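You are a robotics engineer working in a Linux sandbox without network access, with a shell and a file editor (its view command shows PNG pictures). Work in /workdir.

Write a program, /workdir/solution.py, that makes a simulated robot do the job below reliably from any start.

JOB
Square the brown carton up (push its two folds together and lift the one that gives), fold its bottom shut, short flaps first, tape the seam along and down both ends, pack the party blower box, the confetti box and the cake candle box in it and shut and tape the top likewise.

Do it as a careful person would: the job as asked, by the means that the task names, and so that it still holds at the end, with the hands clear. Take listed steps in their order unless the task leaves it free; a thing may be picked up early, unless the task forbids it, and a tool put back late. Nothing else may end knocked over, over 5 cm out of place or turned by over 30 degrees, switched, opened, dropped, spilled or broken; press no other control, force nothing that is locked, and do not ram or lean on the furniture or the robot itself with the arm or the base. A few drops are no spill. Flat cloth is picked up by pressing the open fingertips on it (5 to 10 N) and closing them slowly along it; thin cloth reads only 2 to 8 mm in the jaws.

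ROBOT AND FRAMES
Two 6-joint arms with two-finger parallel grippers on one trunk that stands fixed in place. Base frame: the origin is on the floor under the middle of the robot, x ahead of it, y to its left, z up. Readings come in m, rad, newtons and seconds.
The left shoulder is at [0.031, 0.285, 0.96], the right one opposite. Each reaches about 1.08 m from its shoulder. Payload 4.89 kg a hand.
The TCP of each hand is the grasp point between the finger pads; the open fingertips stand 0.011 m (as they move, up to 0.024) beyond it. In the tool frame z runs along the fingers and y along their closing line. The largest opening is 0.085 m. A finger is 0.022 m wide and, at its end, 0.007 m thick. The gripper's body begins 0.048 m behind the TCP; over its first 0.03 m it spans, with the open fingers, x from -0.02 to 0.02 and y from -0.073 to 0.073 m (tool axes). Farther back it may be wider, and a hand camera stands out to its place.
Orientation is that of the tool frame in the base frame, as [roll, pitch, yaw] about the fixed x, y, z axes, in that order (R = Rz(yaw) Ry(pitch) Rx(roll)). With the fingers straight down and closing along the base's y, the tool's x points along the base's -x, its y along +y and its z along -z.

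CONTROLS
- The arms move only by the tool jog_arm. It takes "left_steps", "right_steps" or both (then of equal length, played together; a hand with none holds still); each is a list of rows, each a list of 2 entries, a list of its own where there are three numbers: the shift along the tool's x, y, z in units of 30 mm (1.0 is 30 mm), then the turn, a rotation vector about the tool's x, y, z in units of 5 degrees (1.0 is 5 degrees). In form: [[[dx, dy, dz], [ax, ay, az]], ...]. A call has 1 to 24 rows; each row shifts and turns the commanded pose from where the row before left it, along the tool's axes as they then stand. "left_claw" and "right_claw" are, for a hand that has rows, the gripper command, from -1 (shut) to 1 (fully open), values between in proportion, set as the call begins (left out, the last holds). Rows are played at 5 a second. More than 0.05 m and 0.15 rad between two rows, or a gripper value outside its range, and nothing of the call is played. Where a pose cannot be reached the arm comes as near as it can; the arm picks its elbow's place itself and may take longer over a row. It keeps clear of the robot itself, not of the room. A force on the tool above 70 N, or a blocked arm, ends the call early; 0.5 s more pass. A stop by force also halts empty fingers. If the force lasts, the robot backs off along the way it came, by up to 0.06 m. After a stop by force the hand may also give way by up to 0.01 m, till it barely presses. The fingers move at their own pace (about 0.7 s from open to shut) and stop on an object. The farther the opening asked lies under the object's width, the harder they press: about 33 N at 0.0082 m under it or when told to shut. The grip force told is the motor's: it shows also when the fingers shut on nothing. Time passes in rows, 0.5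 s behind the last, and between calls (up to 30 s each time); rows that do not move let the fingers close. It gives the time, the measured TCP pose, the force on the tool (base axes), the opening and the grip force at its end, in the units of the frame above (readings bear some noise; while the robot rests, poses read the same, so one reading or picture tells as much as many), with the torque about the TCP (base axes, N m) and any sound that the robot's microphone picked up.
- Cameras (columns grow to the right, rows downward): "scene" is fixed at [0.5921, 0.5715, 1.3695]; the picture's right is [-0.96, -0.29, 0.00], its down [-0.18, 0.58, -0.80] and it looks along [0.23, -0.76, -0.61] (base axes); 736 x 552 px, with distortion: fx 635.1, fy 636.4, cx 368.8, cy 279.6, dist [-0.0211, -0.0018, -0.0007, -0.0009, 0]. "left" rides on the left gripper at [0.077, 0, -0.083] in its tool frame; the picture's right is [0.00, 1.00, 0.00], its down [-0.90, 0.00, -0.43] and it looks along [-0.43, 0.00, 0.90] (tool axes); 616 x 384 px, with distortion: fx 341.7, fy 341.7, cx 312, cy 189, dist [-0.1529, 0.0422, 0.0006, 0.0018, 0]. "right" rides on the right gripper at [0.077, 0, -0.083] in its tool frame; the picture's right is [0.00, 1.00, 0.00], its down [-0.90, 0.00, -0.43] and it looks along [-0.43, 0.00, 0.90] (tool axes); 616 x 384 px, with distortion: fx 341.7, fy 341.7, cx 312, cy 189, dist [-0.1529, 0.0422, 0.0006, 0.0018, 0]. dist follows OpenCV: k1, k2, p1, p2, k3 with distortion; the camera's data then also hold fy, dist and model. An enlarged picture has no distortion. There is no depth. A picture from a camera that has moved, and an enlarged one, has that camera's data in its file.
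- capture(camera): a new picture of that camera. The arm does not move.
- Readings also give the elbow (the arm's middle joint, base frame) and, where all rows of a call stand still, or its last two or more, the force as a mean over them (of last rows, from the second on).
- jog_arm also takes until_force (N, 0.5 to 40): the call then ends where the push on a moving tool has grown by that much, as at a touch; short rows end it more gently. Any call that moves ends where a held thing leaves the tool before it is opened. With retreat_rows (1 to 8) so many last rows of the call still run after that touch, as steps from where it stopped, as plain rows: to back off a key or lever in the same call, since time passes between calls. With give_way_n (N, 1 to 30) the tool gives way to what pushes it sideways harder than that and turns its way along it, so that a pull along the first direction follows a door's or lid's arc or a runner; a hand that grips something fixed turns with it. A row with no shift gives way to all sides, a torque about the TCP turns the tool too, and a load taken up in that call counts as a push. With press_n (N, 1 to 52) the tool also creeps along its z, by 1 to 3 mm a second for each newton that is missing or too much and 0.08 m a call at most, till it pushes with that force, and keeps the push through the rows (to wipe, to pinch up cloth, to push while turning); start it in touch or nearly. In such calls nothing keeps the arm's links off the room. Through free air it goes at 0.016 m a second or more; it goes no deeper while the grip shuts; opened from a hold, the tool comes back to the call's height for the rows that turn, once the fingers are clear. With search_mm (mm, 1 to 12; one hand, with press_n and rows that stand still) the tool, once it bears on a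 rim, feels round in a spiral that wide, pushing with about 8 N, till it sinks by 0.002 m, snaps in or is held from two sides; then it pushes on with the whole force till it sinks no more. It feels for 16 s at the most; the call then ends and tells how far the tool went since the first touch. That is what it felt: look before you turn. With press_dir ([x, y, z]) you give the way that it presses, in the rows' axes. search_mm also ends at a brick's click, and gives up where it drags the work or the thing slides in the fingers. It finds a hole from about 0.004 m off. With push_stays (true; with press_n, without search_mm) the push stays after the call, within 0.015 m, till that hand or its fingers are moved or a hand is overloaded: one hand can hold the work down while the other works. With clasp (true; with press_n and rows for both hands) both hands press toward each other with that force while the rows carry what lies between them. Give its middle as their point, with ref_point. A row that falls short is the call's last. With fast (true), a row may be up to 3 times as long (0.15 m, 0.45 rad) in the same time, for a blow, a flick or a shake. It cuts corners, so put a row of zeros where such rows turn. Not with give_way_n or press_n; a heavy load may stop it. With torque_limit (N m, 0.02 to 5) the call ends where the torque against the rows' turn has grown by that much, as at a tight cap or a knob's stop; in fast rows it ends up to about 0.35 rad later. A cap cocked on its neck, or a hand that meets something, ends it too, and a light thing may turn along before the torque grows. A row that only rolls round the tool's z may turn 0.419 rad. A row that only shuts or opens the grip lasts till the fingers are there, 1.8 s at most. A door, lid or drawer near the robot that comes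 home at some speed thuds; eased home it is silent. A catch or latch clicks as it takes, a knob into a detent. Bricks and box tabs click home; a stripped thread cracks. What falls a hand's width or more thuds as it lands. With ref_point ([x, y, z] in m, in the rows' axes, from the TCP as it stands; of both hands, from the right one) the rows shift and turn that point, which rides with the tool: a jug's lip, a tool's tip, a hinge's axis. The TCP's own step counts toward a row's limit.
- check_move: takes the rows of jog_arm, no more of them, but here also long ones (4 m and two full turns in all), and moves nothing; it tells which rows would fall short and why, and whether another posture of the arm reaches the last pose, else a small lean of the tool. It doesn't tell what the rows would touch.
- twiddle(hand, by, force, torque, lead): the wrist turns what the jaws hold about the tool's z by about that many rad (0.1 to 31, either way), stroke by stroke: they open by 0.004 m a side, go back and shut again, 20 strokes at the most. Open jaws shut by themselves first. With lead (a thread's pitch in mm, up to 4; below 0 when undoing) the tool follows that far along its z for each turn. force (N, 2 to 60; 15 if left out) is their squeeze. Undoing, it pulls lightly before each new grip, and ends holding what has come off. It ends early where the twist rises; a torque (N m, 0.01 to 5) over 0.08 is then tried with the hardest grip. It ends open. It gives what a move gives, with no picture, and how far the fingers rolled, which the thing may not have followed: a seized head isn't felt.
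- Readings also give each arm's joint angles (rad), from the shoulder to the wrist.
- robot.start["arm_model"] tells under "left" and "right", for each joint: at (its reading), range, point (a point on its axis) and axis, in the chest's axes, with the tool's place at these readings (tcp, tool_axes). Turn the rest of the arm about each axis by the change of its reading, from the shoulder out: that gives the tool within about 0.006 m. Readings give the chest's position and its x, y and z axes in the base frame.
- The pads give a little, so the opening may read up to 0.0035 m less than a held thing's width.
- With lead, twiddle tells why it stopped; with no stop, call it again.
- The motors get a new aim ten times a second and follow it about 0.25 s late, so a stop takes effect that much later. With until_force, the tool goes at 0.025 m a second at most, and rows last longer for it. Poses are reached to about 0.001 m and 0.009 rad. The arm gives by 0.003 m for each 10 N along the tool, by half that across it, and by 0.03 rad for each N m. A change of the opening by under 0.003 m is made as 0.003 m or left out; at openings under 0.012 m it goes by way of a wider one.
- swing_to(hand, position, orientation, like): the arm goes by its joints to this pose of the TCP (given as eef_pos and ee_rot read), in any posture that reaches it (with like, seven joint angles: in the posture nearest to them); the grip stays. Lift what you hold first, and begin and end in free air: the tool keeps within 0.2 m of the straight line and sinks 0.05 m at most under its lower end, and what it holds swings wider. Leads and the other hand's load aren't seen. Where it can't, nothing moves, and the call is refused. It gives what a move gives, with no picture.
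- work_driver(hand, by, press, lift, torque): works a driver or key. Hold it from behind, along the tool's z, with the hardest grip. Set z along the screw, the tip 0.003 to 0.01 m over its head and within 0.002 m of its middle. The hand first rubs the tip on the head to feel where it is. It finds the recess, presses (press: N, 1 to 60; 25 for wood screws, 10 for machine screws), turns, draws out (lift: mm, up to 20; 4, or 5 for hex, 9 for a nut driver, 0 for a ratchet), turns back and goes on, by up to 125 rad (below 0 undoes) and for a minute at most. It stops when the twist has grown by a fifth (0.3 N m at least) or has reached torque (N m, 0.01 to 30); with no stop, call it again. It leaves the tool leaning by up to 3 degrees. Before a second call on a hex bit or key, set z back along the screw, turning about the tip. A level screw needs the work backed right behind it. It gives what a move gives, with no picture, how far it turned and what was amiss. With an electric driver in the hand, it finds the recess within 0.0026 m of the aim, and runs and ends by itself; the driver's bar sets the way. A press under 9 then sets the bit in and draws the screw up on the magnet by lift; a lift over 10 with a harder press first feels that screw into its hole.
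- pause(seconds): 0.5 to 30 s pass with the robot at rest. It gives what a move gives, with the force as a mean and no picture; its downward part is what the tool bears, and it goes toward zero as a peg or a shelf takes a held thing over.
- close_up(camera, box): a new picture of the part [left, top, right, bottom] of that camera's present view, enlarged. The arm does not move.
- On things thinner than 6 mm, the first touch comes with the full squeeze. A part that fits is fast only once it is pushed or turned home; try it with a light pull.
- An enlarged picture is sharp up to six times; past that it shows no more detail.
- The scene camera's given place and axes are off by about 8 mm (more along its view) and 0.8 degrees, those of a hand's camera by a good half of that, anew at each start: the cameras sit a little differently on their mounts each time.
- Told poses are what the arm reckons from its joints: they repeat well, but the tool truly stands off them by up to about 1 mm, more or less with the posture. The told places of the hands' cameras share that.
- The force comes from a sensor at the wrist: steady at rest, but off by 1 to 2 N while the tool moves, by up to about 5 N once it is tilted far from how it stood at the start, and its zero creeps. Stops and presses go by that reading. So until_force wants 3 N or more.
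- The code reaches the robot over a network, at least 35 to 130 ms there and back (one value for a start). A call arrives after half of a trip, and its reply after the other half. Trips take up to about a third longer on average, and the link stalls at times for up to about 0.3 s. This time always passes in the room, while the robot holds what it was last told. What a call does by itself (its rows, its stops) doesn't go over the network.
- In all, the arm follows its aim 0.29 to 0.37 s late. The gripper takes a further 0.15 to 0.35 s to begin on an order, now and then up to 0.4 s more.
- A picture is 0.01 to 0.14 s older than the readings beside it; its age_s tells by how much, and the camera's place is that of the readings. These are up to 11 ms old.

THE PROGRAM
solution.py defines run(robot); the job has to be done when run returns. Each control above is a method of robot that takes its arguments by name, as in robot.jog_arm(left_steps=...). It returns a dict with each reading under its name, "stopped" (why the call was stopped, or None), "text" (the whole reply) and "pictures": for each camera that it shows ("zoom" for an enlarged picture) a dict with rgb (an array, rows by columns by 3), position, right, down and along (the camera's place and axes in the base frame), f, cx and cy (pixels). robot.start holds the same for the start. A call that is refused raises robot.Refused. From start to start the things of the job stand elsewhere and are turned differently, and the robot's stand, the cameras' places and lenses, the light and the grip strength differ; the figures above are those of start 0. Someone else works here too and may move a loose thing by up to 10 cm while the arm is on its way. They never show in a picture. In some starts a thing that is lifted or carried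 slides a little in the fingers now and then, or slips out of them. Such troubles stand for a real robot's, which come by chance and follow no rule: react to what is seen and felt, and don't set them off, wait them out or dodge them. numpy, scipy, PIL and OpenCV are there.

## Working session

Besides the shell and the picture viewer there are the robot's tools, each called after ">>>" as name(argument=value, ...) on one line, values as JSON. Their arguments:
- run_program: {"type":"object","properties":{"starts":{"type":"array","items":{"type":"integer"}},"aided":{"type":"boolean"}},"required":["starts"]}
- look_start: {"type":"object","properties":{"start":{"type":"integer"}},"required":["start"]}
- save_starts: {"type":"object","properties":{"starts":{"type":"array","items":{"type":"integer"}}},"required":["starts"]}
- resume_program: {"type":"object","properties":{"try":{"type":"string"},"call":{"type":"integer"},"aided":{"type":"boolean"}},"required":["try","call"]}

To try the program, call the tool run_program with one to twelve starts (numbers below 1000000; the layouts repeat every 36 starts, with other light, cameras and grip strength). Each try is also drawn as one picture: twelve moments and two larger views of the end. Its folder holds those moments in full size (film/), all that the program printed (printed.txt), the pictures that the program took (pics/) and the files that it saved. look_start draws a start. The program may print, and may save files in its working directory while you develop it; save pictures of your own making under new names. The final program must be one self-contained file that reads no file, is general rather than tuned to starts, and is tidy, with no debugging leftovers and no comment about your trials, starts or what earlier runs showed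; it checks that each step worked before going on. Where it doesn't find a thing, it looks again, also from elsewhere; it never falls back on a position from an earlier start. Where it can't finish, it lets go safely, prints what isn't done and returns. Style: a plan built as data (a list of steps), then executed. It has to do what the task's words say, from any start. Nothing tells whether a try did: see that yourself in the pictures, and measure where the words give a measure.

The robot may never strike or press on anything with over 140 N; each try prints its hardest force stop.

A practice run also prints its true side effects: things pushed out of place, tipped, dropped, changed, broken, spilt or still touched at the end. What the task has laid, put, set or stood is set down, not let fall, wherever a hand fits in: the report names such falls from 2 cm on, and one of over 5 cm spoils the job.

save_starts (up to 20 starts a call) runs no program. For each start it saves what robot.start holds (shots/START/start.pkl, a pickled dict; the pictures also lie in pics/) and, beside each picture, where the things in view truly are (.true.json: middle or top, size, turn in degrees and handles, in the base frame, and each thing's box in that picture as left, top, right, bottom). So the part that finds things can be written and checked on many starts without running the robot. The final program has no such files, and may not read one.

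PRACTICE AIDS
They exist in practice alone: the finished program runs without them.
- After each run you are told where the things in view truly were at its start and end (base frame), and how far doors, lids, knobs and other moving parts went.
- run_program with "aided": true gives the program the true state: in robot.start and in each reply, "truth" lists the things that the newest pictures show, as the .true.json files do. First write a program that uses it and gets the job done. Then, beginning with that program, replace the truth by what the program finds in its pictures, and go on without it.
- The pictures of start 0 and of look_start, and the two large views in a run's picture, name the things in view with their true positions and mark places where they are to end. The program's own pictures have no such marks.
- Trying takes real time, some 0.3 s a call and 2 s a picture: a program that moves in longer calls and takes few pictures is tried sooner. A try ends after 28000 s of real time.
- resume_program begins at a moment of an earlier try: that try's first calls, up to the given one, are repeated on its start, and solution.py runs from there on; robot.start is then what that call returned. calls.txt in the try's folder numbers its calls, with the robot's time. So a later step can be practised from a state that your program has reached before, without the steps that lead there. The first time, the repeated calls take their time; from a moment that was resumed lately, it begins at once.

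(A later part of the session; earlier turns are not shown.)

```bash
cd /workdir && sed -n 1,380p src/f_steps.py
```

```text
# ---------------------------------------------------------------- opening the carton

WORK_HEADING = 50.0
OPENED, STOOD_CORNER = 25.0, 53.0
PINCH_DEPTH = 0.012
TIP_HEADING, TIP_LEAN, TIP_PITCH = 30.0, 30.0, 50.0


def sides(poses):
    """Turns a list of {hand: pose} into {hand: list of poses}."""
    return {hand: [pair[hand] for pair in poses] for hand in poses[0]}


def best_place(job, carton, places, room):
    """Of (x, y, heading, cost), the cheapest place that leaves this room beside the other things."""
    def cost(place):
        block = carton.at(flat_pose(*place[:3])).block
        gaps = [min(gap_between(block, thing) for thing in things) for things in (job.world.left_things(), job.world.right_things())]
        return place[3] + sum(200 * max(0.0, want - gap) ** 2 / want for want, gap in zip(room, gaps))
    return flat_pose(*min(places, key=cost)[:3])


def fold_pose(frame, way, y, z=0.0, lean=0.0):
    """The open fingers against the lying carton's left (way 1) or right (way -1) fold."""
    return frame @ aim((0, y, z + 0.003 + 0.011 * sin(lean)), (0, -way * sin(lean), -cos(lean)), (0, way, 0), fingertip(0.05))


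def flat_place(job):
    """Where the flat carton leaves room for a hand at each fold, in reach of both."""
    world, fold, places = job.world, (LONG + SHORT) / 2 + 0.023, []
    for x, y, heading in product(np.arange(0.755, 0.84, 0.025), np.arange(-0.38, -0.09, 0.01), (0, -10, 10)):
        frame = flat_pose(x, y, heading)
        left = [joints_for("left", fold_pose(frame, 1, fold - advance, 0, lean)) for advance, lean in ((0.055, 0), (0.11, 20))]
        if x > world.edge + 0.1 and all(angles is not None and angles[2] > 0.4 for angles in left):
            room = min(room_for_hand(fold_pose(frame, way, way * fold), world.left_things() + world.right_things()) for way in (1, -1))
            places.append((x, y, heading, abs(y + 0.25) + 2 * abs(x - 0.78) + 0.005 * abs(heading) + 20 * max(0.0, 0.02 - room)))
    return best_place(job, world.carton, places, (0.03, 0.03))


def lay_ready(job):
    """Slides the flat carton to where both hands can get at its folds."""
    arms, world = job.arms, job.world
    for _ in range(5):
        carton, goal = world.carton, flat_place(job)
        far, angle = apart(carton.frame, goal)
        if carton.corner > OPENED or (far < 0.015 and angle < 4):
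            return

        def tips(frame, height):
            return {"left": aim(apply(frame, (-0.07, 0.14, height)), (0.3, -0.3, -1), (-1, 0, 0), fingertip(0) + 0.004),
                    "right": aim(apply(frame, (-0.02, -0.14, height)), (0, 0, -1), (-1, 0, 0), fingertip(0))}
        for hand, pose in tips(carton.frame, 0.07).items():
            arms.travel(hand, pose, grip=0)
        arms.follow(**tips(carton.frame, 0.02))
        arms.push(11, 0.03, left=-UP, right=-UP)
        sunk = {hand: arms.aimed[hand][2, 3] - pose[2, 3] for hand, pose in tips(carton.frame, 0).items()}
        way = [tips(blend(carton.frame, goal, share), 0) for share in np.linspace(0, 1, 7)[1:]]
        arms.follow(step=0.012, rest=1, **{hand: [shift(z=sunk[hand]) @ pose for pose in poses] for hand, poses in sides(way).items()})
        arms.nudge(left=0.07 * UP, right=0.07 * UP)
        job.see_carton(carton.at(goal))
    raise Trouble("the flat carton does not come to lie ready")


def square_up(job):
    """Pushes the two folds together and lifts the one that gives till the walls stand square."""
    arms, carton = job.arms, job.world.carton
    if carton.corner > OPENED:
        return
    frame, across = carton.frame, carton.frame[:3, 1]
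    fold = LONG / 2 + carton.skew + 0.011
    for hand, way in zip(HANDS, (1, -1)):
        arms.travel(hand, fold_pose(frame, way, way * (fold + 0.012), 0.1), grip=0.05)
    arms.approach(left=fold_pose(frame, 1, fold + 0.012), right=fold_pose(frame, -1, -fold - 0.012))
    arms.push(7, 0.03, left=-across, right=across)
    left, right = (apply(inverse(frame), arms.pose(hand)[:3, 3])[1] for hand in HANDS)

    def folds(corner, squeeze):
        closed = SHORT * (1 - cos(corner))
        advance = min(closed, 0.08)
        return {"left": fold_pose(frame, 1, left - advance - squeeze, 0, np.clip((corner - 35) / 2, 0, 20)),
                "right": fold_pose(frame, -1, right + closed - advance + squeeze, SHORT * (sin(corner) - sin(carton.corner)))}
    arms.follow(step=0.008, **folds(carton.corner, 0.0145))
    rise = [(4, 0.0145), (7, 0.01), (11, 0.0065), (18, 0.0035), (30, 0.001)] + [(corner, 0) for corner in range(40, 91, 10)]
    arms.follow(step=0.008, swing=3.5, **sides([folds(*stage) for stage in rise if stage[0] > carton.corner]))
    back = [folds(corner, 0)["right"] for corner in range(80, 39, -10)]
    arms.follow(step=0.015, right=back + [shift(*-0.025 * across) @ back[-1], shift(*-0.035 * across + 0.08 * UP) @ back[-1]])
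    arms.nudge(left=0.02 * across + 0.01 * UP)
    arms.nudge(left=0.05 * across + 0.16 * UP)
    floor = left - 0.011 - 0.08 - LONG / 2
    job.see_carton(carton.at(frame @ shift(y=floor - SHORT / 2 * cos(42)), corner=42.0))
    if job.world.carton.corner <= OPENED:
        raise Trouble("the carton has not opened")


def pinch_pose(carton, lean=0.0, back=0.0):
    """The hand on the middle of the back wall's flap, leaning outward."""
    point = (carton.half_depth, -carton.skew, WALL / 2 + FLAP - PINCH_DEPTH + back)
    return carton.body @ aim(point, (-sin(lean), 0, -cos(lean)), (0, -1, 0))


def pinch(job, pose, free):
    """Takes the flap with the right hand, coming from a free pose."""
    arms = job.arms
    arms.travel("right", free, grip=0.055)
    arms.approach(right=pose)
    arms.take("right", 0, 0.0015, 0.014, "the flap")
    job.world.held.add("carton")


def let_go_of_flap(job):
    job.arms.release("right", 0.05)
    job.arms.follow(right=job.arms.aimed["right"] @ shift(z=-0.07))
    job.world.held.discard("carton")


def work_place(job):
    """Where the standing carton is in reach of both hands, clear of the other things and of a hand that takes a box."""
    world = job.world
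    standing = replace(world.carton, corner=90.0, lying=False, flaps=(0.0,) * 4)
    x, places = max(0.7, world.edge + 0.1), []
    for y in np.arange(-0.32, -0.17, 0.01):
        spread = standing.at(flat_pose(x, y, WORK_HEADING), flaps=(-36.0, 0.0, -36.0, 0.0)).plates()
        rooms = [max(room_for_hand(grip, spread) for grip in box_grips(name, box)[:2]) for name, box in world.boxes.items()]
        places.append((x, y, WORK_HEADING, abs(y + 0.2) + 5 * standing.sealed * max(0.0, 0.025 - min(rooms))))
    return best_place(job, standing, places, (0.035, 0.03))


def stand_up(job):
    """Takes the carton by its back wall's flap, the roof's as it lies, and stands it at the work place with that flap on top."""
    arms, world, carton = job.arms, job.world, job.world.carton
    goal = carton.at(work_place(job), lying=False, corner=max(carton.corner, STOOD_CORNER))

    def stands_there():
        far, angle = apart(world.carton.frame, goal.frame)
        return not world.carton.lying and far < 0.035 and angle < 12
    if stands_there():
        return
    lean = (16 if carton.sealed else 22) * carton.lying
    start = shift(z=0.004 * carton.lying) @ pinch_pose(carton, lean)
    pinch(job, start, shift(*0.06 * carton.body[:3, 2]) @ start)
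    world.other_states = [goal]
    hand, half = inverse(carton.block.pose) @ pinch_pose(carton), carton.block.half

    def hanging(frame, pitch):
        """The hand's pose where the carton, tipped up by that much, hangs just clear of the things on the table."""
        return frame @ shift(z=half[0] * cos(pitch) + half[2] * sin(pitch) + 0.03) @ turn(y=pitch - 90) @ hand
    midway, first = blend(carton.frame, replace(goal, heading=carton.heading).frame, 0.7), lean if carton.lying else 90
    way = [hanging(blend(carton.frame, midway, share), first + (90 - first) * share) for share in np.linspace(0, 1, 9)]
    arms.follow(step=0.02, swing=4.5, right=way + [shift(z=0.03) @ pinch_pose(goal)], rest=2)
    arms.follow(step=0.003, until=4, right=shift(z=-0.003) @ pinch_pose(goal))
    let_go_of_flap(job)
    job.see_carton(goal, carton)
    if not stands_there():
        raise Trouble("the carton does not stand at the work place")


def fork_pose(carton, back=0.0):
    """The left hand's open fingers astride the corner between the front wall and the left wall."""
    half = carton.corner / 2
    inward = np.array([sin(half), -cos(half), 0])
    depth = (0.015 * cos(half) - CARD / 2) / sin(half) - back
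    point = np.array([-carton.half_depth, LONG / 2 + carton.skew, 0.02]) + depth * inward
    return carton.body @ aim(point, inward * sin(58) - UP * cos(58), -inward, fingertip(0.03) - 0.007)


def true_up(job):
    """Shears the standing carton past square so that it springs back to square."""
    arms, farthest = job.arms, 130.0
    for _ in range(4):
        carton = job.world.carton
        if carton.corner > 85:
            return
        pinch(job, pinch_pose(carton), pinch_pose(carton, back=0.07))
        arms.travel("left", fork_pose(carton, 0.07), grip=0.03)
        arms.approach(left=fork_pose(carton, 0.008))

        def stages(start, end):
            return sides([{"left": fork_pose(replace(carton, corner=corner)), "right": pinch_pose(replace(carton, corner=corner), back=0.002)}
                          for corner in np.linspace(start, end, 12)])
        arms.follow(step=0.012, rest=2, **stages(carton.corner, farthest))
        arms.follow(step=0.015, **stages(farthest, 90))
        arms.follow(left=fork_pose(replace(carton, corner=90.0), 0.08))
        let_go_of_flap(job)
        job.see_carton(replace(carton, corner=90.0))
        farthest = min(150.0, farthest + 1.3 * (90 - job.world.carton.corner))
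    raise Trouble("the carton does not stay square")


# ---------------------------------------------------------------- folding the flaps

def flap_pose(carton, wall, fold, radius, lean, sway=0.0, face=1):
    """The shut fingertips on the outer (face 1) or inner (face -1) side of a flap that is folded so far."""
    out = np.array([(-1, 0, 0), (0, 1, 0), (1, 0, 0), (0, -1, 0)][wall], float)
    hinge = out * SHORT / 2 + UP * carton.rim if wall in (FRONT, BACK) else out * LONG / 2 + UP * (carton.rim - 0.004)
    normal = face * (out * cos(fold) + UP * sin(fold))
    along = -UP - out * sin(lean) / cos(lean) - np.cross(UP, out) * sin(sway) / cos(sway)
    bulk = 0.002 + np.abs(normal @ aim((0, 0, 0), along, out)[:3, :2]) @ (0.01, 0.006)
    return carton.frame @ aim(hinge + radius * (UP * cos(fold) - out * sin(fold)) + bulk * normal, along, out, fingertip(0))


def sweep_flaps(job, pair, folds):
    """Brings both hands down to the first fold, takes them through the others and lifts them off."""
    arms = job.arms
    for hand, pose in pair(folds[0]).items():
        arms.travel(hand, pose @ shift(z=-0.045), grip=0)
    arms.approach(**pair(folds[0]))
    for start, end in zip(folds, folds[1:]):
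        arms.follow(step=0.015, rest=1, **sides([pair(fold) for fold in np.linspace(start, end, 2 + int(abs(end - start) / 7))]))
    arms.follow(**{hand: arms.aimed[hand] @ shift(z=-0.05) for hand in HANDS})


def spread_long_flaps(job):
    """Bends both long flaps outward, so that the hand and its camera fit in between. Holding the front one keeps the light carton in place."""
    arms = job.arms
    for farthest in ((-66, -70), (-72, -82)):
        carton = job.world.carton

        def pair(front, back):
            held = aim((0, 0, FLAP - PINCH_DEPTH), (0, -sin(12), -cos(12)), (0, 1, 0))
            return {"left": flap_pose(carton, BACK, back, 0.06, 20, 25, face=-1),
                    "right": carton.frame @ shift(-SHORT / 2, 0, carton.rim) @ turn(y=front) @ held}
        front, back = carton.flaps[FRONT], carton.flaps[BACK]
        first = pair(front, back + 22)
        pinch(job, first["right"], first["right"] @ shift(z=-0.06))
        arms.travel("left", first["left"] @ shift(z=-0.045), grip=0)
        arms.approach(left=first["left"])
        for start, end in (((front, back - 5), farthest), (farthest, (-32, -32))):
            arms.follow(step=0.015, swing=5, rest=1, **sides([pair(*folds) for folds in np.linspace(start, end, 9)]))
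        arms.follow(left=arms.aimed["left"] @ shift(z=-0.06))
        let_go_of_flap(job)
        job.see_carton(replace(carton, flaps=(-33.0, carton.flaps[LEFT], -33.0, carton.flaps[RIGHT])))
        if max(job.world.carton.flaps[FRONT], job.world.carton.flaps[BACK]) < -20:
            return
    raise Trouble("the long flaps do not stay spread")


def fold_short_flaps(job):
    """Folds both short flaps well into the carton, so that they spring back to level."""
    for deepest in (165, 172, 172):
        carton = job.world.carton

        def pair(fold):
            return {"left": flap_pose(carton, LEFT, fold, 0.058, np.clip(165 - fold, 5, 25)),
                    "right": flap_pose(carton, RIGHT, fold, 0.058, np.interp(fold, (20, 80, 130, 160), (3, 14, 14, 5)))}
        sweep_flaps(job, pair, (min(carton.flaps[LEFT], carton.flaps[RIGHT], 60) - 22, deepest, 70))
        job.see_carton(replace(carton, flaps=(carton.flaps[FRONT], 92.0, carton.flaps[BACK], 92.0)))
        if min(job.world.carton.flaps[LEFT], job.world.carton.flaps[RIGHT]) > 83:
            return
    raise Trouble("the short flaps do not stay down")


def fold_long_flaps(job):
    """Folds both long flaps down on the short ones; they spring half way back."""
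    carton = job.world.carton

    def pair(fold):
        return {"left": flap_pose(carton, BACK, fold, 0.05, 25, 30), "right": flap_pose(carton, FRONT, fold, 0.05, 25)}
    sweep_flaps(job, pair, (min(carton.flaps[FRONT], carton.flaps[BACK]) - 24, 95, 30))
    job.see_carton(replace(carton, flaps=(45.0, carton.flaps[LEFT], 45.0, carton.flaps[RIGHT])))
    if min(job.world.carton.flaps[FRONT], job.world.carton.flaps[BACK]) < 28:
        raise Trouble("the long flaps are not folded")


# ---------------------------------------------------------------- taping

TAPE_DOWN, GUN_LIFT = 0.058, 0.14
HANDLE_WIDTHS, ROLL_WIDTHS = (0.019, 0.028), (0.044, 0.062)


def gets_down_to(job, grip, height):
    """Whether the right hand can come down to this grip from that height."""
    return reaches("right", [shift(z=share * height) @ grip for share in (1, 0.5, 0)]) and room_for_hand(grip, job.world.around("gun")) > 0


def working_grip(job):
    """The grip to tape with, twisted a little where the arm's reach needs that, or None if the gun does not lie ready for it."""
    gun = job.world.gun
    nominal = gun @ GUN_GRIP
    grips = (shift(*nominal[:3, 3]) @ turn(z=twist) @ pose_of(axes=nominal[:3, :3]) for twist in sorted(range(-14, 15), key=abs))
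    return next((grip for grip in grips if gets_down_to(job, grip, GUN_LIFT)), None) if gun[2, 2] > 0.7 else None


def way_off(grip):
    """Back along the fingers, and then up."""
    return [grip @ shift(z=-0.055), shift(z=0.05) @ grip @ shift(z=-0.055)]


def grip_gun(job, grip, in_gun, widths, height, place):
    """Grips the gun, so that the hand has that pose in the gun's frame, to be set down at that place."""
    arms, world = job.arms, job.world
    opening = min(0.085, widths[1] + 0.032)
    arms.travel("right", shift(z=height) @ grip, grip=opening)
    arms.follow(right=shift(z=0.07) @ grip)
    arms.approach(right=grip)
    arms.take("right", 0, *widths, "the tape gun")
    world.held.add("gun")
    arms.load["right"] = moved_balls(inverse(in_gun), GUN_BALLS)

    def put_down():
        arms.travel("right", shift(z=height) @ place @ in_gun)
        if not arms.follow(step=0.005, until=10, right=shift(z=0.015) @ place @ in_gun):
            arms.follow(step=0.003, until=5, right=shift(z=-0.01) @ place @ in_gun)
        arms.release("right", opening)
        world.held.discard("gun")
        world.gun = place
        arms.follow(step=0.015, right=way_off(arms.aimed["right"]))
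    job.put_down = put_down


def take_gun(job):
    world, grip = job.world, working_grip(job)
    if grip is None:
        raise Trouble("the tape gun does not lie ready")
    if world.gun_home is None:
        world.gun_home = grip @ inverse(GUN_GRIP)
    grip_gun(job, grip, GUN_GRIP, HANDLE_WIDTHS, GUN_LIFT, world.gun_home)
    job.gauge_gun()
    job.arms.follow(step=0.02, right=shift(z=GUN_LIFT) @ grip)


def righting(gun):
    """Where to grip a fallen gun, how wide it is there, and how to set it down, reckoned from lying on its side.

    One that lies upside down is stood on its roll. One that stands on its edge is leant over till it settles on its side.
    """
    if gun[2, 2] > 0.7:
        return apply(gun, GUN_HOLD[:3, 3]), HANDLE_WIDTHS, np.eye(4)
    if gun[2, 2] < -0.7:
        stood = shift(0, HUB[1], -GUN_HEIGHT) @ turn(x=-103) @ shift(0, -HUB[1] - ROLL, -HUB[2])
        return apply(gun @ GUN_HOLD, (-0.025, 0, 0)), HANDLE_WIDTHS, stood
    edge, lean = (-ROLLER, 40) if gun[2, 1] > 0 else (HUB[1] + ROLL, -40)
    leant = shift(0, edge, -GUN_HEIGHT) @ turn(x=lean) @ shift(0, -edge, GUN_HEIGHT)
    return apply(gun, (-0.112, HUB[1], 0)) + 0.036 * UP, ROLL_WIDTHS, leant


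def fetch_gun(job):
    """Brings a fallen gun a stage nearer to lying on its side at its place."""
    world, height, body = job.world, 0.08, gripper_balls(0.06, fingers=False)
    point, widths, stage = righting(world.gun)
    level = flat_pose(*point[:2], heading_of(world.gun), point[2])
    places = [shift(x=-nearer) @ world.gun_home @ shift(*GUN_MIDDLE) @ turn(z=turned) @ shift(*-GUN_MIDDLE)
              for turned, nearer in product(sorted(range(-180, 180, 20), key=abs), (0, 0.07))]
    places = [place for place in places if min(gap_between(block, world.carton.block) for block in gun_blocks(place)) > 0.02] or places[:1]

    def free(grip):
        if not gets_down_to(job, grip, height) or not reaches("right", [shift(z=-0.01) @ grip, *way_off(grip)]):
            return False
        arm = arm_balls("right", joints_for("right", grip), body)
        return (distance_to(world.table, arm[:, :3]) - arm[:, 3]).min() > 0.015
    for sway, place, tilt, spin in product((0, 12, -12, 24, -24), places, (15, 30, 0, -15, -30, 45, -45), (0, 180)):
        hand = turn(y=-tilt) @ turn(x=180) @ turn(z=spin)
        grip, in_gun = level @ turn(x=sway) @ hand, inverse(world.gun) @ level @ hand
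        if gap_of_balls(moved_balls(in_gun, body), GUN_BALLS) > -0.005 and free(grip) and free(place @ stage @ in_gun):
            grip_gun(job, grip, in_gun, widths, height, place @ stage)
            job.arms.follow(step=0.02, right=shift(z=height) @ grip)
            job.put_down()
            job.survey()
            return
    raise Trouble("the tape gun is out of reach")


def ready_gun(job):
    """Sees to it that the gun lies ready to be taken."""
    for _ in range(5):
        job.see_gun()
        if working_grip(job) is not None:
            return
        fetch_gun(job)
    raise Trouble("the tape gun does not come to lie ready")


def put_gun_back(job):
    world = job.world
    for _ in range(3):
        if "gun" in world.held:
            job.put_down()
        ready_gun(job)
        far, angle = apart(world.gun @ shift(*GUN_MIDDLE), world.gun_home @ shift(*GUN_MIDDLE))
```

```bash
cd /workdir && sed -n 380,730p src/f_steps.py
```

```text
        far, angle = apart(world.gun @ shift(*GUN_MIDDLE), world.gun_home @ shift(*GUN_MIDDLE))
        if far < 0.02 and angle < 10:
            world.gun_home = None
            return
        take_gun(job)
    raise Trouble("the tape gun does not come to lie in its place")


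def tape_seam(job):
    """Holds the long flaps shut with the left hand and tapes up one end, along the seam and down the other end."""
    if job.world.gun_home is not None:
        ready_gun(job)
    arms, carton = job.arms, job.world.carton
    frame, top, end = carton.frame, carton.rim + CARD / 2, LONG / 2 + CARD / 2
    along, grip = frame[:3, 1], GUN_GRIP

    def astride(height, opening):
        return frame @ aim((0, 0.07, top + 0.007 + height), (0, -sin(40), -cos(40)), (0, 1, 0), fingertip(opening))

    def beside(height):
        return frame @ aim((0.06, -0.03, top + 0.006 + height), (-0.55, -0.7, -1), (1, 0, 0), fingertip(0))

    def gun(y, z, lean):
        axes = np.column_stack([(0, 0, -1), (0, -1, 0), (-1, 0, 0)])
        return frame @ pose_of((0, y, top + z), axes) @ turn(z=lean) @ grip

    def roller():
        """Where the roller is aimed, along the seam and over the top."""
        return apply(inverse(frame), (arms.aimed["right"] @ inverse(grip))[:3, 3])[1:] - (0, top)

    arms.travel("left", astride(0.11, 0.075), grip=0.075)
    free = {"left": arms.force("left")}
    arms.follow(step=0.012, left=astride(0.03, 0.075))
    arms.follow(step=0.005, grips={"left": 0.05}, left=astride(0.002, 0.05))
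    arms.push(22, 0.03, zero=free, left=-UP)
    job.see_carton(replace(carton, flaps=(90.0,) * 4), keep_left=True)
    if apart(frame, job.world.carton.frame)[0] > 0.015:
        raise Trouble("the carton has moved from under the hand")
    frame = job.world.carton.frame
    job.world.other_states = [replace(job.world.carton, flaps=carton.flaps)]
    job.see_gun()
    take_gun(job)

    arms.travel("right", gun(-end - 0.07, 0.07, 0))
    grip = job.grip_on_gun(7)
    arms.follow(step=0.02, right=[gun(-end - 0.045, -0.02, 0), gun(-end - ROLLER - 0.012, -TAPE_DOWN + 0.006, 0)], rest=1)
    arms.push(8, 0.045, give=0.002, right=along)
    arms.follow(step=0.006, right=gun(roller()[0], -0.009, 0))
    arms.follow(step=0.008, right=[gun(-end - ROLLER - 0.004, -0.009, 0), gun(-end - ROLLER, 0.018, 0)], rest=1)
    grip = job.grip_on_gun(14)
    arms.follow(step=0.008, right=gun(-end + 0.007, 0.018, 0), rest=1)
    arms.push(12, 0.03, right=-UP)
    pressed = roller()[1]
    arms.follow(step=0.008, right=gun(0.02, pressed, 0))

    arms.follow(left=[shift(*0.03 * along + 0.04 * UP) @ arms.aimed["left"], shift(*0.05 * frame[:3, 0]) @ beside(0.06)], grips={"left": 0})
    arms.follow(step=0.015, left=beside(0.006), rest=1)
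    arms.push(22, 0.03, left=-UP)

    arms.follow(step=0.008, right=[gun(end - 0.007, pressed, 0), gun(end - 0.007, 0.018, 0)], rest=1)
    grip = job.grip_on_gun(14)
    leaning = [gun(end - 0.007 + 0.025 * share, 0.018, 65 * share) for share in np.linspace(0, 1, 9)]
    arms.follow(step=0.01, right=leaning + [gun(end + ROLLER + 0.008, -0.011, 65)], rest=1)
    arms.push(8, 0.04, give=0.0007, right=-along)
    wall = roller()[0]
    arms.follow(step=0.006, right=gun(wall, -TAPE_DOWN, 65))
    arms.follow(swing=4, right=gun(wall, -TAPE_DOWN, 30), rest=1)
    arms.follow(step=0.015, right=[gun(end + 0.035, -TAPE_DOWN, 55), gun(end + 0.06, 0.06, 45)])
    arms.nudge(left=0.08 * UP + 0.04 * frame[:3, 0])
    arms.retire("left")


def check_tape(job):
    """Looks that the flaps stay shut and that the tape runs along the seam and down both ends."""
    views = job.see_carton(job.world.carton, *job.world.other_states)
    carton = job.world.carton
    if min(carton.flaps) < 80:
        raise Trouble("the flaps do not stay shut")
    for ends in ((("right", -125, 35), ("left", 90, 35)), (("left", 120, 45), ("right", -100, 45))):
        for hand, azimuth, elevation in ends:
            job.arms.retire(other_than(hand))
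            end = apply(carton.frame, (0, np.sign(azimuth) * LONG / 2, carton.rim - 0.03))
            views += job.look(hand, end, carton.heading + azimuth, elevation, 0.29)
        gaps = tape_gaps(views, carton)
        if not gaps:
            return
    raise Trouble("no tape shows on " + ", ".join(gaps))


# ---------------------------------------------------------------- turning over and packing

# Grips on a box as the hand's lean and its place along the box. Those for packing centre the hand and its camera over it.
PACKING_GRIP = ((0, -0.02), (11, 0.0), (21, 0.014))
ANY_GRIP = PACKING_GRIP + ((-12, -0.004), (-24, -0.008))


def tip_over(job):
    """Clasps the carton by its short walls and lays it down with the open end toward the robot."""
    arms, carton = job.arms, job.world.carton
    if carton.lying:
        return
    opening, along = 0.05, carton.frame[:3, 1]
    lying = carton.at(flat_pose(max(carton.x, 0.74), carton.y, TIP_HEADING), corner=180 - carton.corner, flaps=(0.0,) * 4, lying=True, sealed=True)

    def fingers(way, lean, pitch, back, tip):
        wall = shift(y=way * (LONG / 2 + CARD / 2)) @ turn(z=carton.corner - 89)
        pointing = (cos(lean) * sin(pitch), -way * sin(lean), -cos(lean) * cos(pitch))
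        return wall @ aim((0, way * (0.011 * cos(lean) + back), 0), pointing, (0, way, 0), tip)

    def clasp(share, back=0.0, height=0.0):
        """The left hand's two fingertips turn the carton; the right hand's shut ones are its pivot."""
        level = blend(carton.frame, lying.frame, share) @ shift(z=carton.middle + (lying.middle - carton.middle) * share + height)
        return {"left": level @ turn(y=90 * share) @ fingers(1, TIP_LEAN, TIP_PITCH, back, fingertip(opening) - 0.004),
                "right": level @ turn(y=30 * share) @ fingers(-1, 22, 30, back, fingertip(0) - 0.004)}
    for hand, width in zip(HANDS, (opening, 0)):
        arms.travel(hand, clasp(0, 0.03, 0.07)[hand], grip=width)
    arms.approach(**sides([clasp(0, 0.03), clasp(0, 0.008)]))
    arms.push(9, 0.03, left=-along, right=along)
    squeeze = np.mean([(arms.aimed[hand] - clasp(0)[hand])[:3, 3] @ along * way for hand, way in zip(HANDS, (1, -1))])
    job.world.held.add("carton")
    job.world.other_states = [lying]
    way = [clasp(share, squeeze, 0.025 + 0.04 * sin(180 * share)) for share in np.linspace(0, 1, 13)]
    arms.follow(step=0.012, swing=4, **sides(way))
    arms.follow(step=0.006, rest=1, **clasp(1, squeeze))
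    arms.follow(step=0.01, **clasp(1, 0.02))
    arms.follow(**clasp(1, 0.035, 0.09))
    job.world.held.discard("carton")
    job.see_carton(lying, carton)
    if not job.world.carton.lying:
        raise Trouble("the carton has not tipped over")


def box_grips(name, pose, styles=ANY_GRIP):
    """The ways to take a box across its width."""
    box, length, width, height = as_it_lies(name, pose)
    return [box @ aim((end * ahead * (length > height), 0, height / 2 - 0.016), (end * sin(lean), 0, -cos(lean)), (end, 0, 0), fingertip(width))
            for (lean, ahead), end in product(styles, (1, -1))]


def room_for_hand(grip, blocks, opening=0.08):
    """The least gap between these blocks and a hand that comes down to this grip."""
    hand = gripper_balls(opening)
    points = apply(grip, hand[:, :3]) + np.arange(0, 0.16, 0.025)[:, None, None] * UP
    return min((distance_to(block, points) - hand[:, 3]).min() for block in blocks)


def lift_at(world, box):
    """How high a box is lifted from there: in the carton or close by it, over the flaps."""
    return 0.205 - world.floor_under(box) if distance_to(world.carton.block, box[:3, 3]) < 0.02 else 0.1


def reach_to_spare(hand, grip, height):
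    """A margin, much like a gap, that is above 0 where the arm gets down to this grip without being stretched out."""
    way = [shift(z=height) @ grip, grip]
    return 0.1 * (min(joints_for(hand, pose)[2] for pose in way) - 0.3) if reaches(hand, way) else 0.0


def best_grip(world, hand, name, box, styles=ANY_GRIP):
    """The grip on a box lying there with the most room and reach to spare, and that margin."""
    around, height, best = world.around(name), lift_at(world, box), (None, 0.0)
    for rank, grip in enumerate(box_grips(name, box, styles)):
        margin = min(reach_to_spare(hand, grip, height), 0.012 - 0.0003 * rank)
        if margin > best[1] and not any(np.all(np.less(apart(grip, failed), (0.01, 8))) for failed in world.failed_grips):
            best = max(best, (grip, min(margin, room_for_hand(grip, around) - 0.003)), key=lambda found: found[1])
    return best


def pick_box(job, hand, name, grip):
    """Takes the box with about that grip and lifts it. Returns its pose in the tool frame."""
    arms, world = job.arms, job.world
    height = lift_at(world, world.boxes[name])
    arms.travel(hand, shift(z=height) @ grip, grip=0.08)
    job.see_box(hand, name)
    box = world.boxes[name]
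    grip = min(box_grips(name, box), key=lambda other: apart(grip, other)[1])
    _, length, width, _ = as_it_lies(name, box)
    world.handled.add(name)
    world.failed_grips.append(grip)
    arms.follow(step=0.02, grips={hand: min(0.08, width + 0.035)}, **{hand: shift(z=height - 0.05) @ grip})
    arms.approach(6, **{hand: grip})
    arms.take(hand, width - 0.004, width - 0.0033, width + 0.004, "the " + name)
    world.failed_grips.clear()
    world.held.add(name)
    in_hand = inverse(grip) @ box
    arms.load[hand] = balls(apply(in_hand, (0.025 - length / 2, 0, 0.005)), apply(in_hand, (length / 2 - 0.025, 0, 0.005)), 0.027, 3)
    job.put_down = lambda: set_box_down(job, hand, name, in_hand, box)
    arms.follow(step=0.02, **{hand: shift(z=height) @ grip})
    return in_hand


def drawn_out(grip, name, place):
    """Where the open hand goes first: from under a box that is set on an edge it draws back along the fingers."""
    return grip @ shift(z=-0.03 * (as_it_lies(name, place)[0][2, 2] < cos(LEAST_TILT)))


def set_box_down(job, hand, name, in_hand, place, most_slide=np.inf):
    arms, height = job.arms, lift_at(job.world, place)
    arms.travel(hand, shift(z=height) @ place @ inverse(in_hand))
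    slide = box_slide(job.view(hand), name, arms.pose(hand), in_hand)
    if abs(slide) > most_slide:
        raise Trouble(f"the {name} sits askew in the fingers")
    grip = place @ shift(-slide * (abs(slide) > 0.004)) @ inverse(in_hand)
    job.world.boxes[name] = place
    arms.follow(**{hand: shift(z=height) @ grip})
    arms.approach(8, **{hand: shift(z=0.02) @ grip})
    arms.follow(step=0.003, until=4, **{hand: shift(z=-0.005) @ grip})
    arms.release(hand, arms.opening(hand) + 0.017)
    job.world.held.discard(name)
    arms.follow(step=0.015, **{hand: [drawn_out(arms.aimed[hand], name, place), shift(z=height) @ drawn_out(grip, name, place)]})


def relay_place(world, hand, name, in_hand):
    """A free place on the table or the board where this hand can set the box and the right hand can take it.

    A box that was not lying flat is set on an edge, from where it settles flat.
    """
    half, board, others = np.array(BOXES[name]) / 2, Block(world.board, np.array(BOARD) / 2), world.boxes_besides(name)
    around, rolled = world.around(name), blend(FLAT, rest_of(world.boxes[name]), 0.5)
    rolled = shift(z=np.abs(rolled[2, :3]) @ half - half[2]) @ rolled

    def margins(box, on_board):
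        """What that place has to spare, the quickest to reckon first."""
        yield 0.2 * world.inside_table(footprint(box))
        for other in others + [board] * (not on_board):
            yield gap_between(box, other) - 0.01
        grip, height = box.pose @ rolled @ inverse(in_hand), lift_at(world, box.pose)
        yield reach_to_spare(hand, grip, height)
        yield reach_to_spare(hand, drawn_out(grip, name, box.pose @ rolled), height)
        yield room_for_hand(grip, around) - 0.003
        yield best_grip(world, "right", name, box.pose, PACKING_GRIP)[1]
    most, best = 0.0, None
    for spacing, angle in ((0.025, 30), (0.012, 15)):
        for x, y, heading in product(np.arange(world.edge + 0.25, world.edge, -spacing), np.arange(-0.125, 0.25, spacing), range(0, 360, angle)):
            box = Block(flat_pose(x, y, heading, TABLE + half[2]), half)
            on_board = np.all(np.abs(apply(inverse(world.board), corners_of(box)))[:, :2] < board.half[:2])
            box = Block(shift(z=BOARD[2] * on_board) @ box.pose, half)
            if all(margin > most for margin in margins(box, on_board)):
                most, best = min(margins(box, on_board)), box.pose @ rolled
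        if best is not None:
            return best
    raise Trouble(f"there is no place to set the {name} down")


def rake_way(world, name):
    """A hand, its pose with the fingertips on the box, and the pull that brings the box best toward where it can be taken."""
    box, around = world.boxes[name], world.around(name)
    frame, _, _, height = as_it_lies(name, box)
    top, inside, floor = apply(frame, UP * height / 2), world.in_carton(box), world.floor_under(box)
    goal = world.carton.frame[:2, 3] if inside else (world.edge + 0.13, 0.1)
    fences = world.boxes_besides(name) + world.carton.plates()[::3] + [Block(world.board, np.array(BOARD) / 2)] * int(floor == 0)

    def gap(pull):
        block = box_block(name, shift(*pull) @ box)
        return min([0.005, world.inside_table(footprint(block))] + [gap_between(block, fence) for fence in fences])

    def worth(pull):
        end = shift(*pull) @ box
        return max(best_grip(world, hand, name, end)[1] for hand in HANDS) - 0.02 * np.linalg.norm(end[:2, 3] - goal) - 0.02 * np.linalg.norm(pull)
    pulls = [far * np.array([cos(way), sin(way), 0]) for way, far in product(range(0, 360, 20), (0.02, 0.04, 0.065, 0.09))]
    pulls = [pull for pull in pulls if all(gap(share * pull) >= gap(0 * pull) - 0.001 for share in (0.3, 0.6, 1))
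             and (inside or world.floor_under(shift(*pull + 0.012 * unit(pull)) @ box) == floor)]
    for pull, lean, way, hand in product(sorted(pulls, key=worth, reverse=True), (20, 0, 40), range(0, 360, 30), HANDS):
        away = np.array([cos(way), sin(way), 0])
        touch = aim(top, away * sin(lean) - UP * cos(lean), -away, fingertip(0) + 0.004)
        if all(reach_to_spare(hand, pose, lift_at(world, box)) > 0.01 and room_for_hand(pose, around, 0.0) > 0.003 for pose in (touch, shift(*pull) @ touch)):
            return hand, touch, pull
    raise Trouble(f"no hand gets at the {name}")


def rake(job, name):
    """Draws a box along with a fingertip on its top."""
    arms, height = job.arms, lift_at(job.world, job.world.boxes[name])
    hand, touch, pull = rake_way(job.world, name)
    job.world.handled.add(name)
    arms.retire(other_than(hand))
    arms.travel(hand, shift(z=height) @ touch, grip=0)
    arms.follow(**{hand: shift(z=height - 0.05) @ touch})
    arms.approach(6, **{hand: shift(z=0.012) @ touch})
    arms.push(4, 0.03, **{hand: -UP})
    arms.nudge(step=0.008, **{hand: pull})
    arms.nudge(**{hand: height * UP})
    job.survey()


def lies_packed(world, name):
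    """Whether the box lies flat on the stack in the middle of the carton, where the short flaps swing clear of it."""
    box = inverse(world.carton.frame) @ world.boxes[name]
    on_stack = box[2, 2] > cos(LEAST_TILT) and abs(box[2, 3] - BOXES[name][2] / 2 - world.stack) < 0.005
    return on_stack and abs(box[0, 3]) < 0.022 and abs(box[1, 3]) + abs(box[1, 0]) * BOXES[name][0] / 2 < 0.012


def bring_nearer(job, name):
    """Sets a box on the stack in the carton or, where the right hand cannot take it as it lies, lays it ready for that."""
    world = job.world
    flat = rest_of(world.boxes[name]) is FLAT
    ways = [("right", PACKING_GRIP)] * flat + [("left", ANY_GRIP), ("right", ANY_GRIP)]
    for hand, styles in ways:
        grip, _ = best_grip(world, hand, name, world.boxes[name], styles)
        if grip is not None:
            break
    else:
        return rake(job, name)
    job.arms.retire(other_than(hand))
    in_hand = pick_box(job, hand, name, grip)
    if styles == PACKING_GRIP:
        place = world.carton.frame @ shift(z=world.stack + BOXES[name][2] / 2) @ turn(z=180 * (in_hand[0, 0] > 0))
        set_box_down(job, hand, name, in_hand, place, most_slide=0.012)
        job.see_box(hand, name)
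    else:
        set_box_down(job, hand, name, in_hand, relay_place(world, hand, name, in_hand))
        if not flat:
            job.survey()


def pack(job, name):
    world = job.world
    for _ in range(9):
        if lies_packed(world, name):
            world.packed.append(name)
            world.handled.discard(name)
            del world.boxes[name]
            job.see_carton(world.carton)
            return
        bring_nearer(job, name)
    raise Trouble(f"the {name} does not come to lie in the carton")


def let_go(job):
    """Sets down what the hands still hold and takes them away."""
    arms, world = job.arms, job.world
    arms.forget_aims()
    if "carton" in world.held and arms.holding:
        arms.follow(step=0.003, until=4, right=shift(z=-0.04) @ arms.aimed["right"])
        arms.release("right", 0.05)
    if not arms.holding:
        world.held.clear()
    for hand in HANDS:
        arms.back_off(hand)
    for hand in list(arms.holding):
        arms.retire(other_than(hand))
        job.put_down()
    arms.retire(*HANDS)
```

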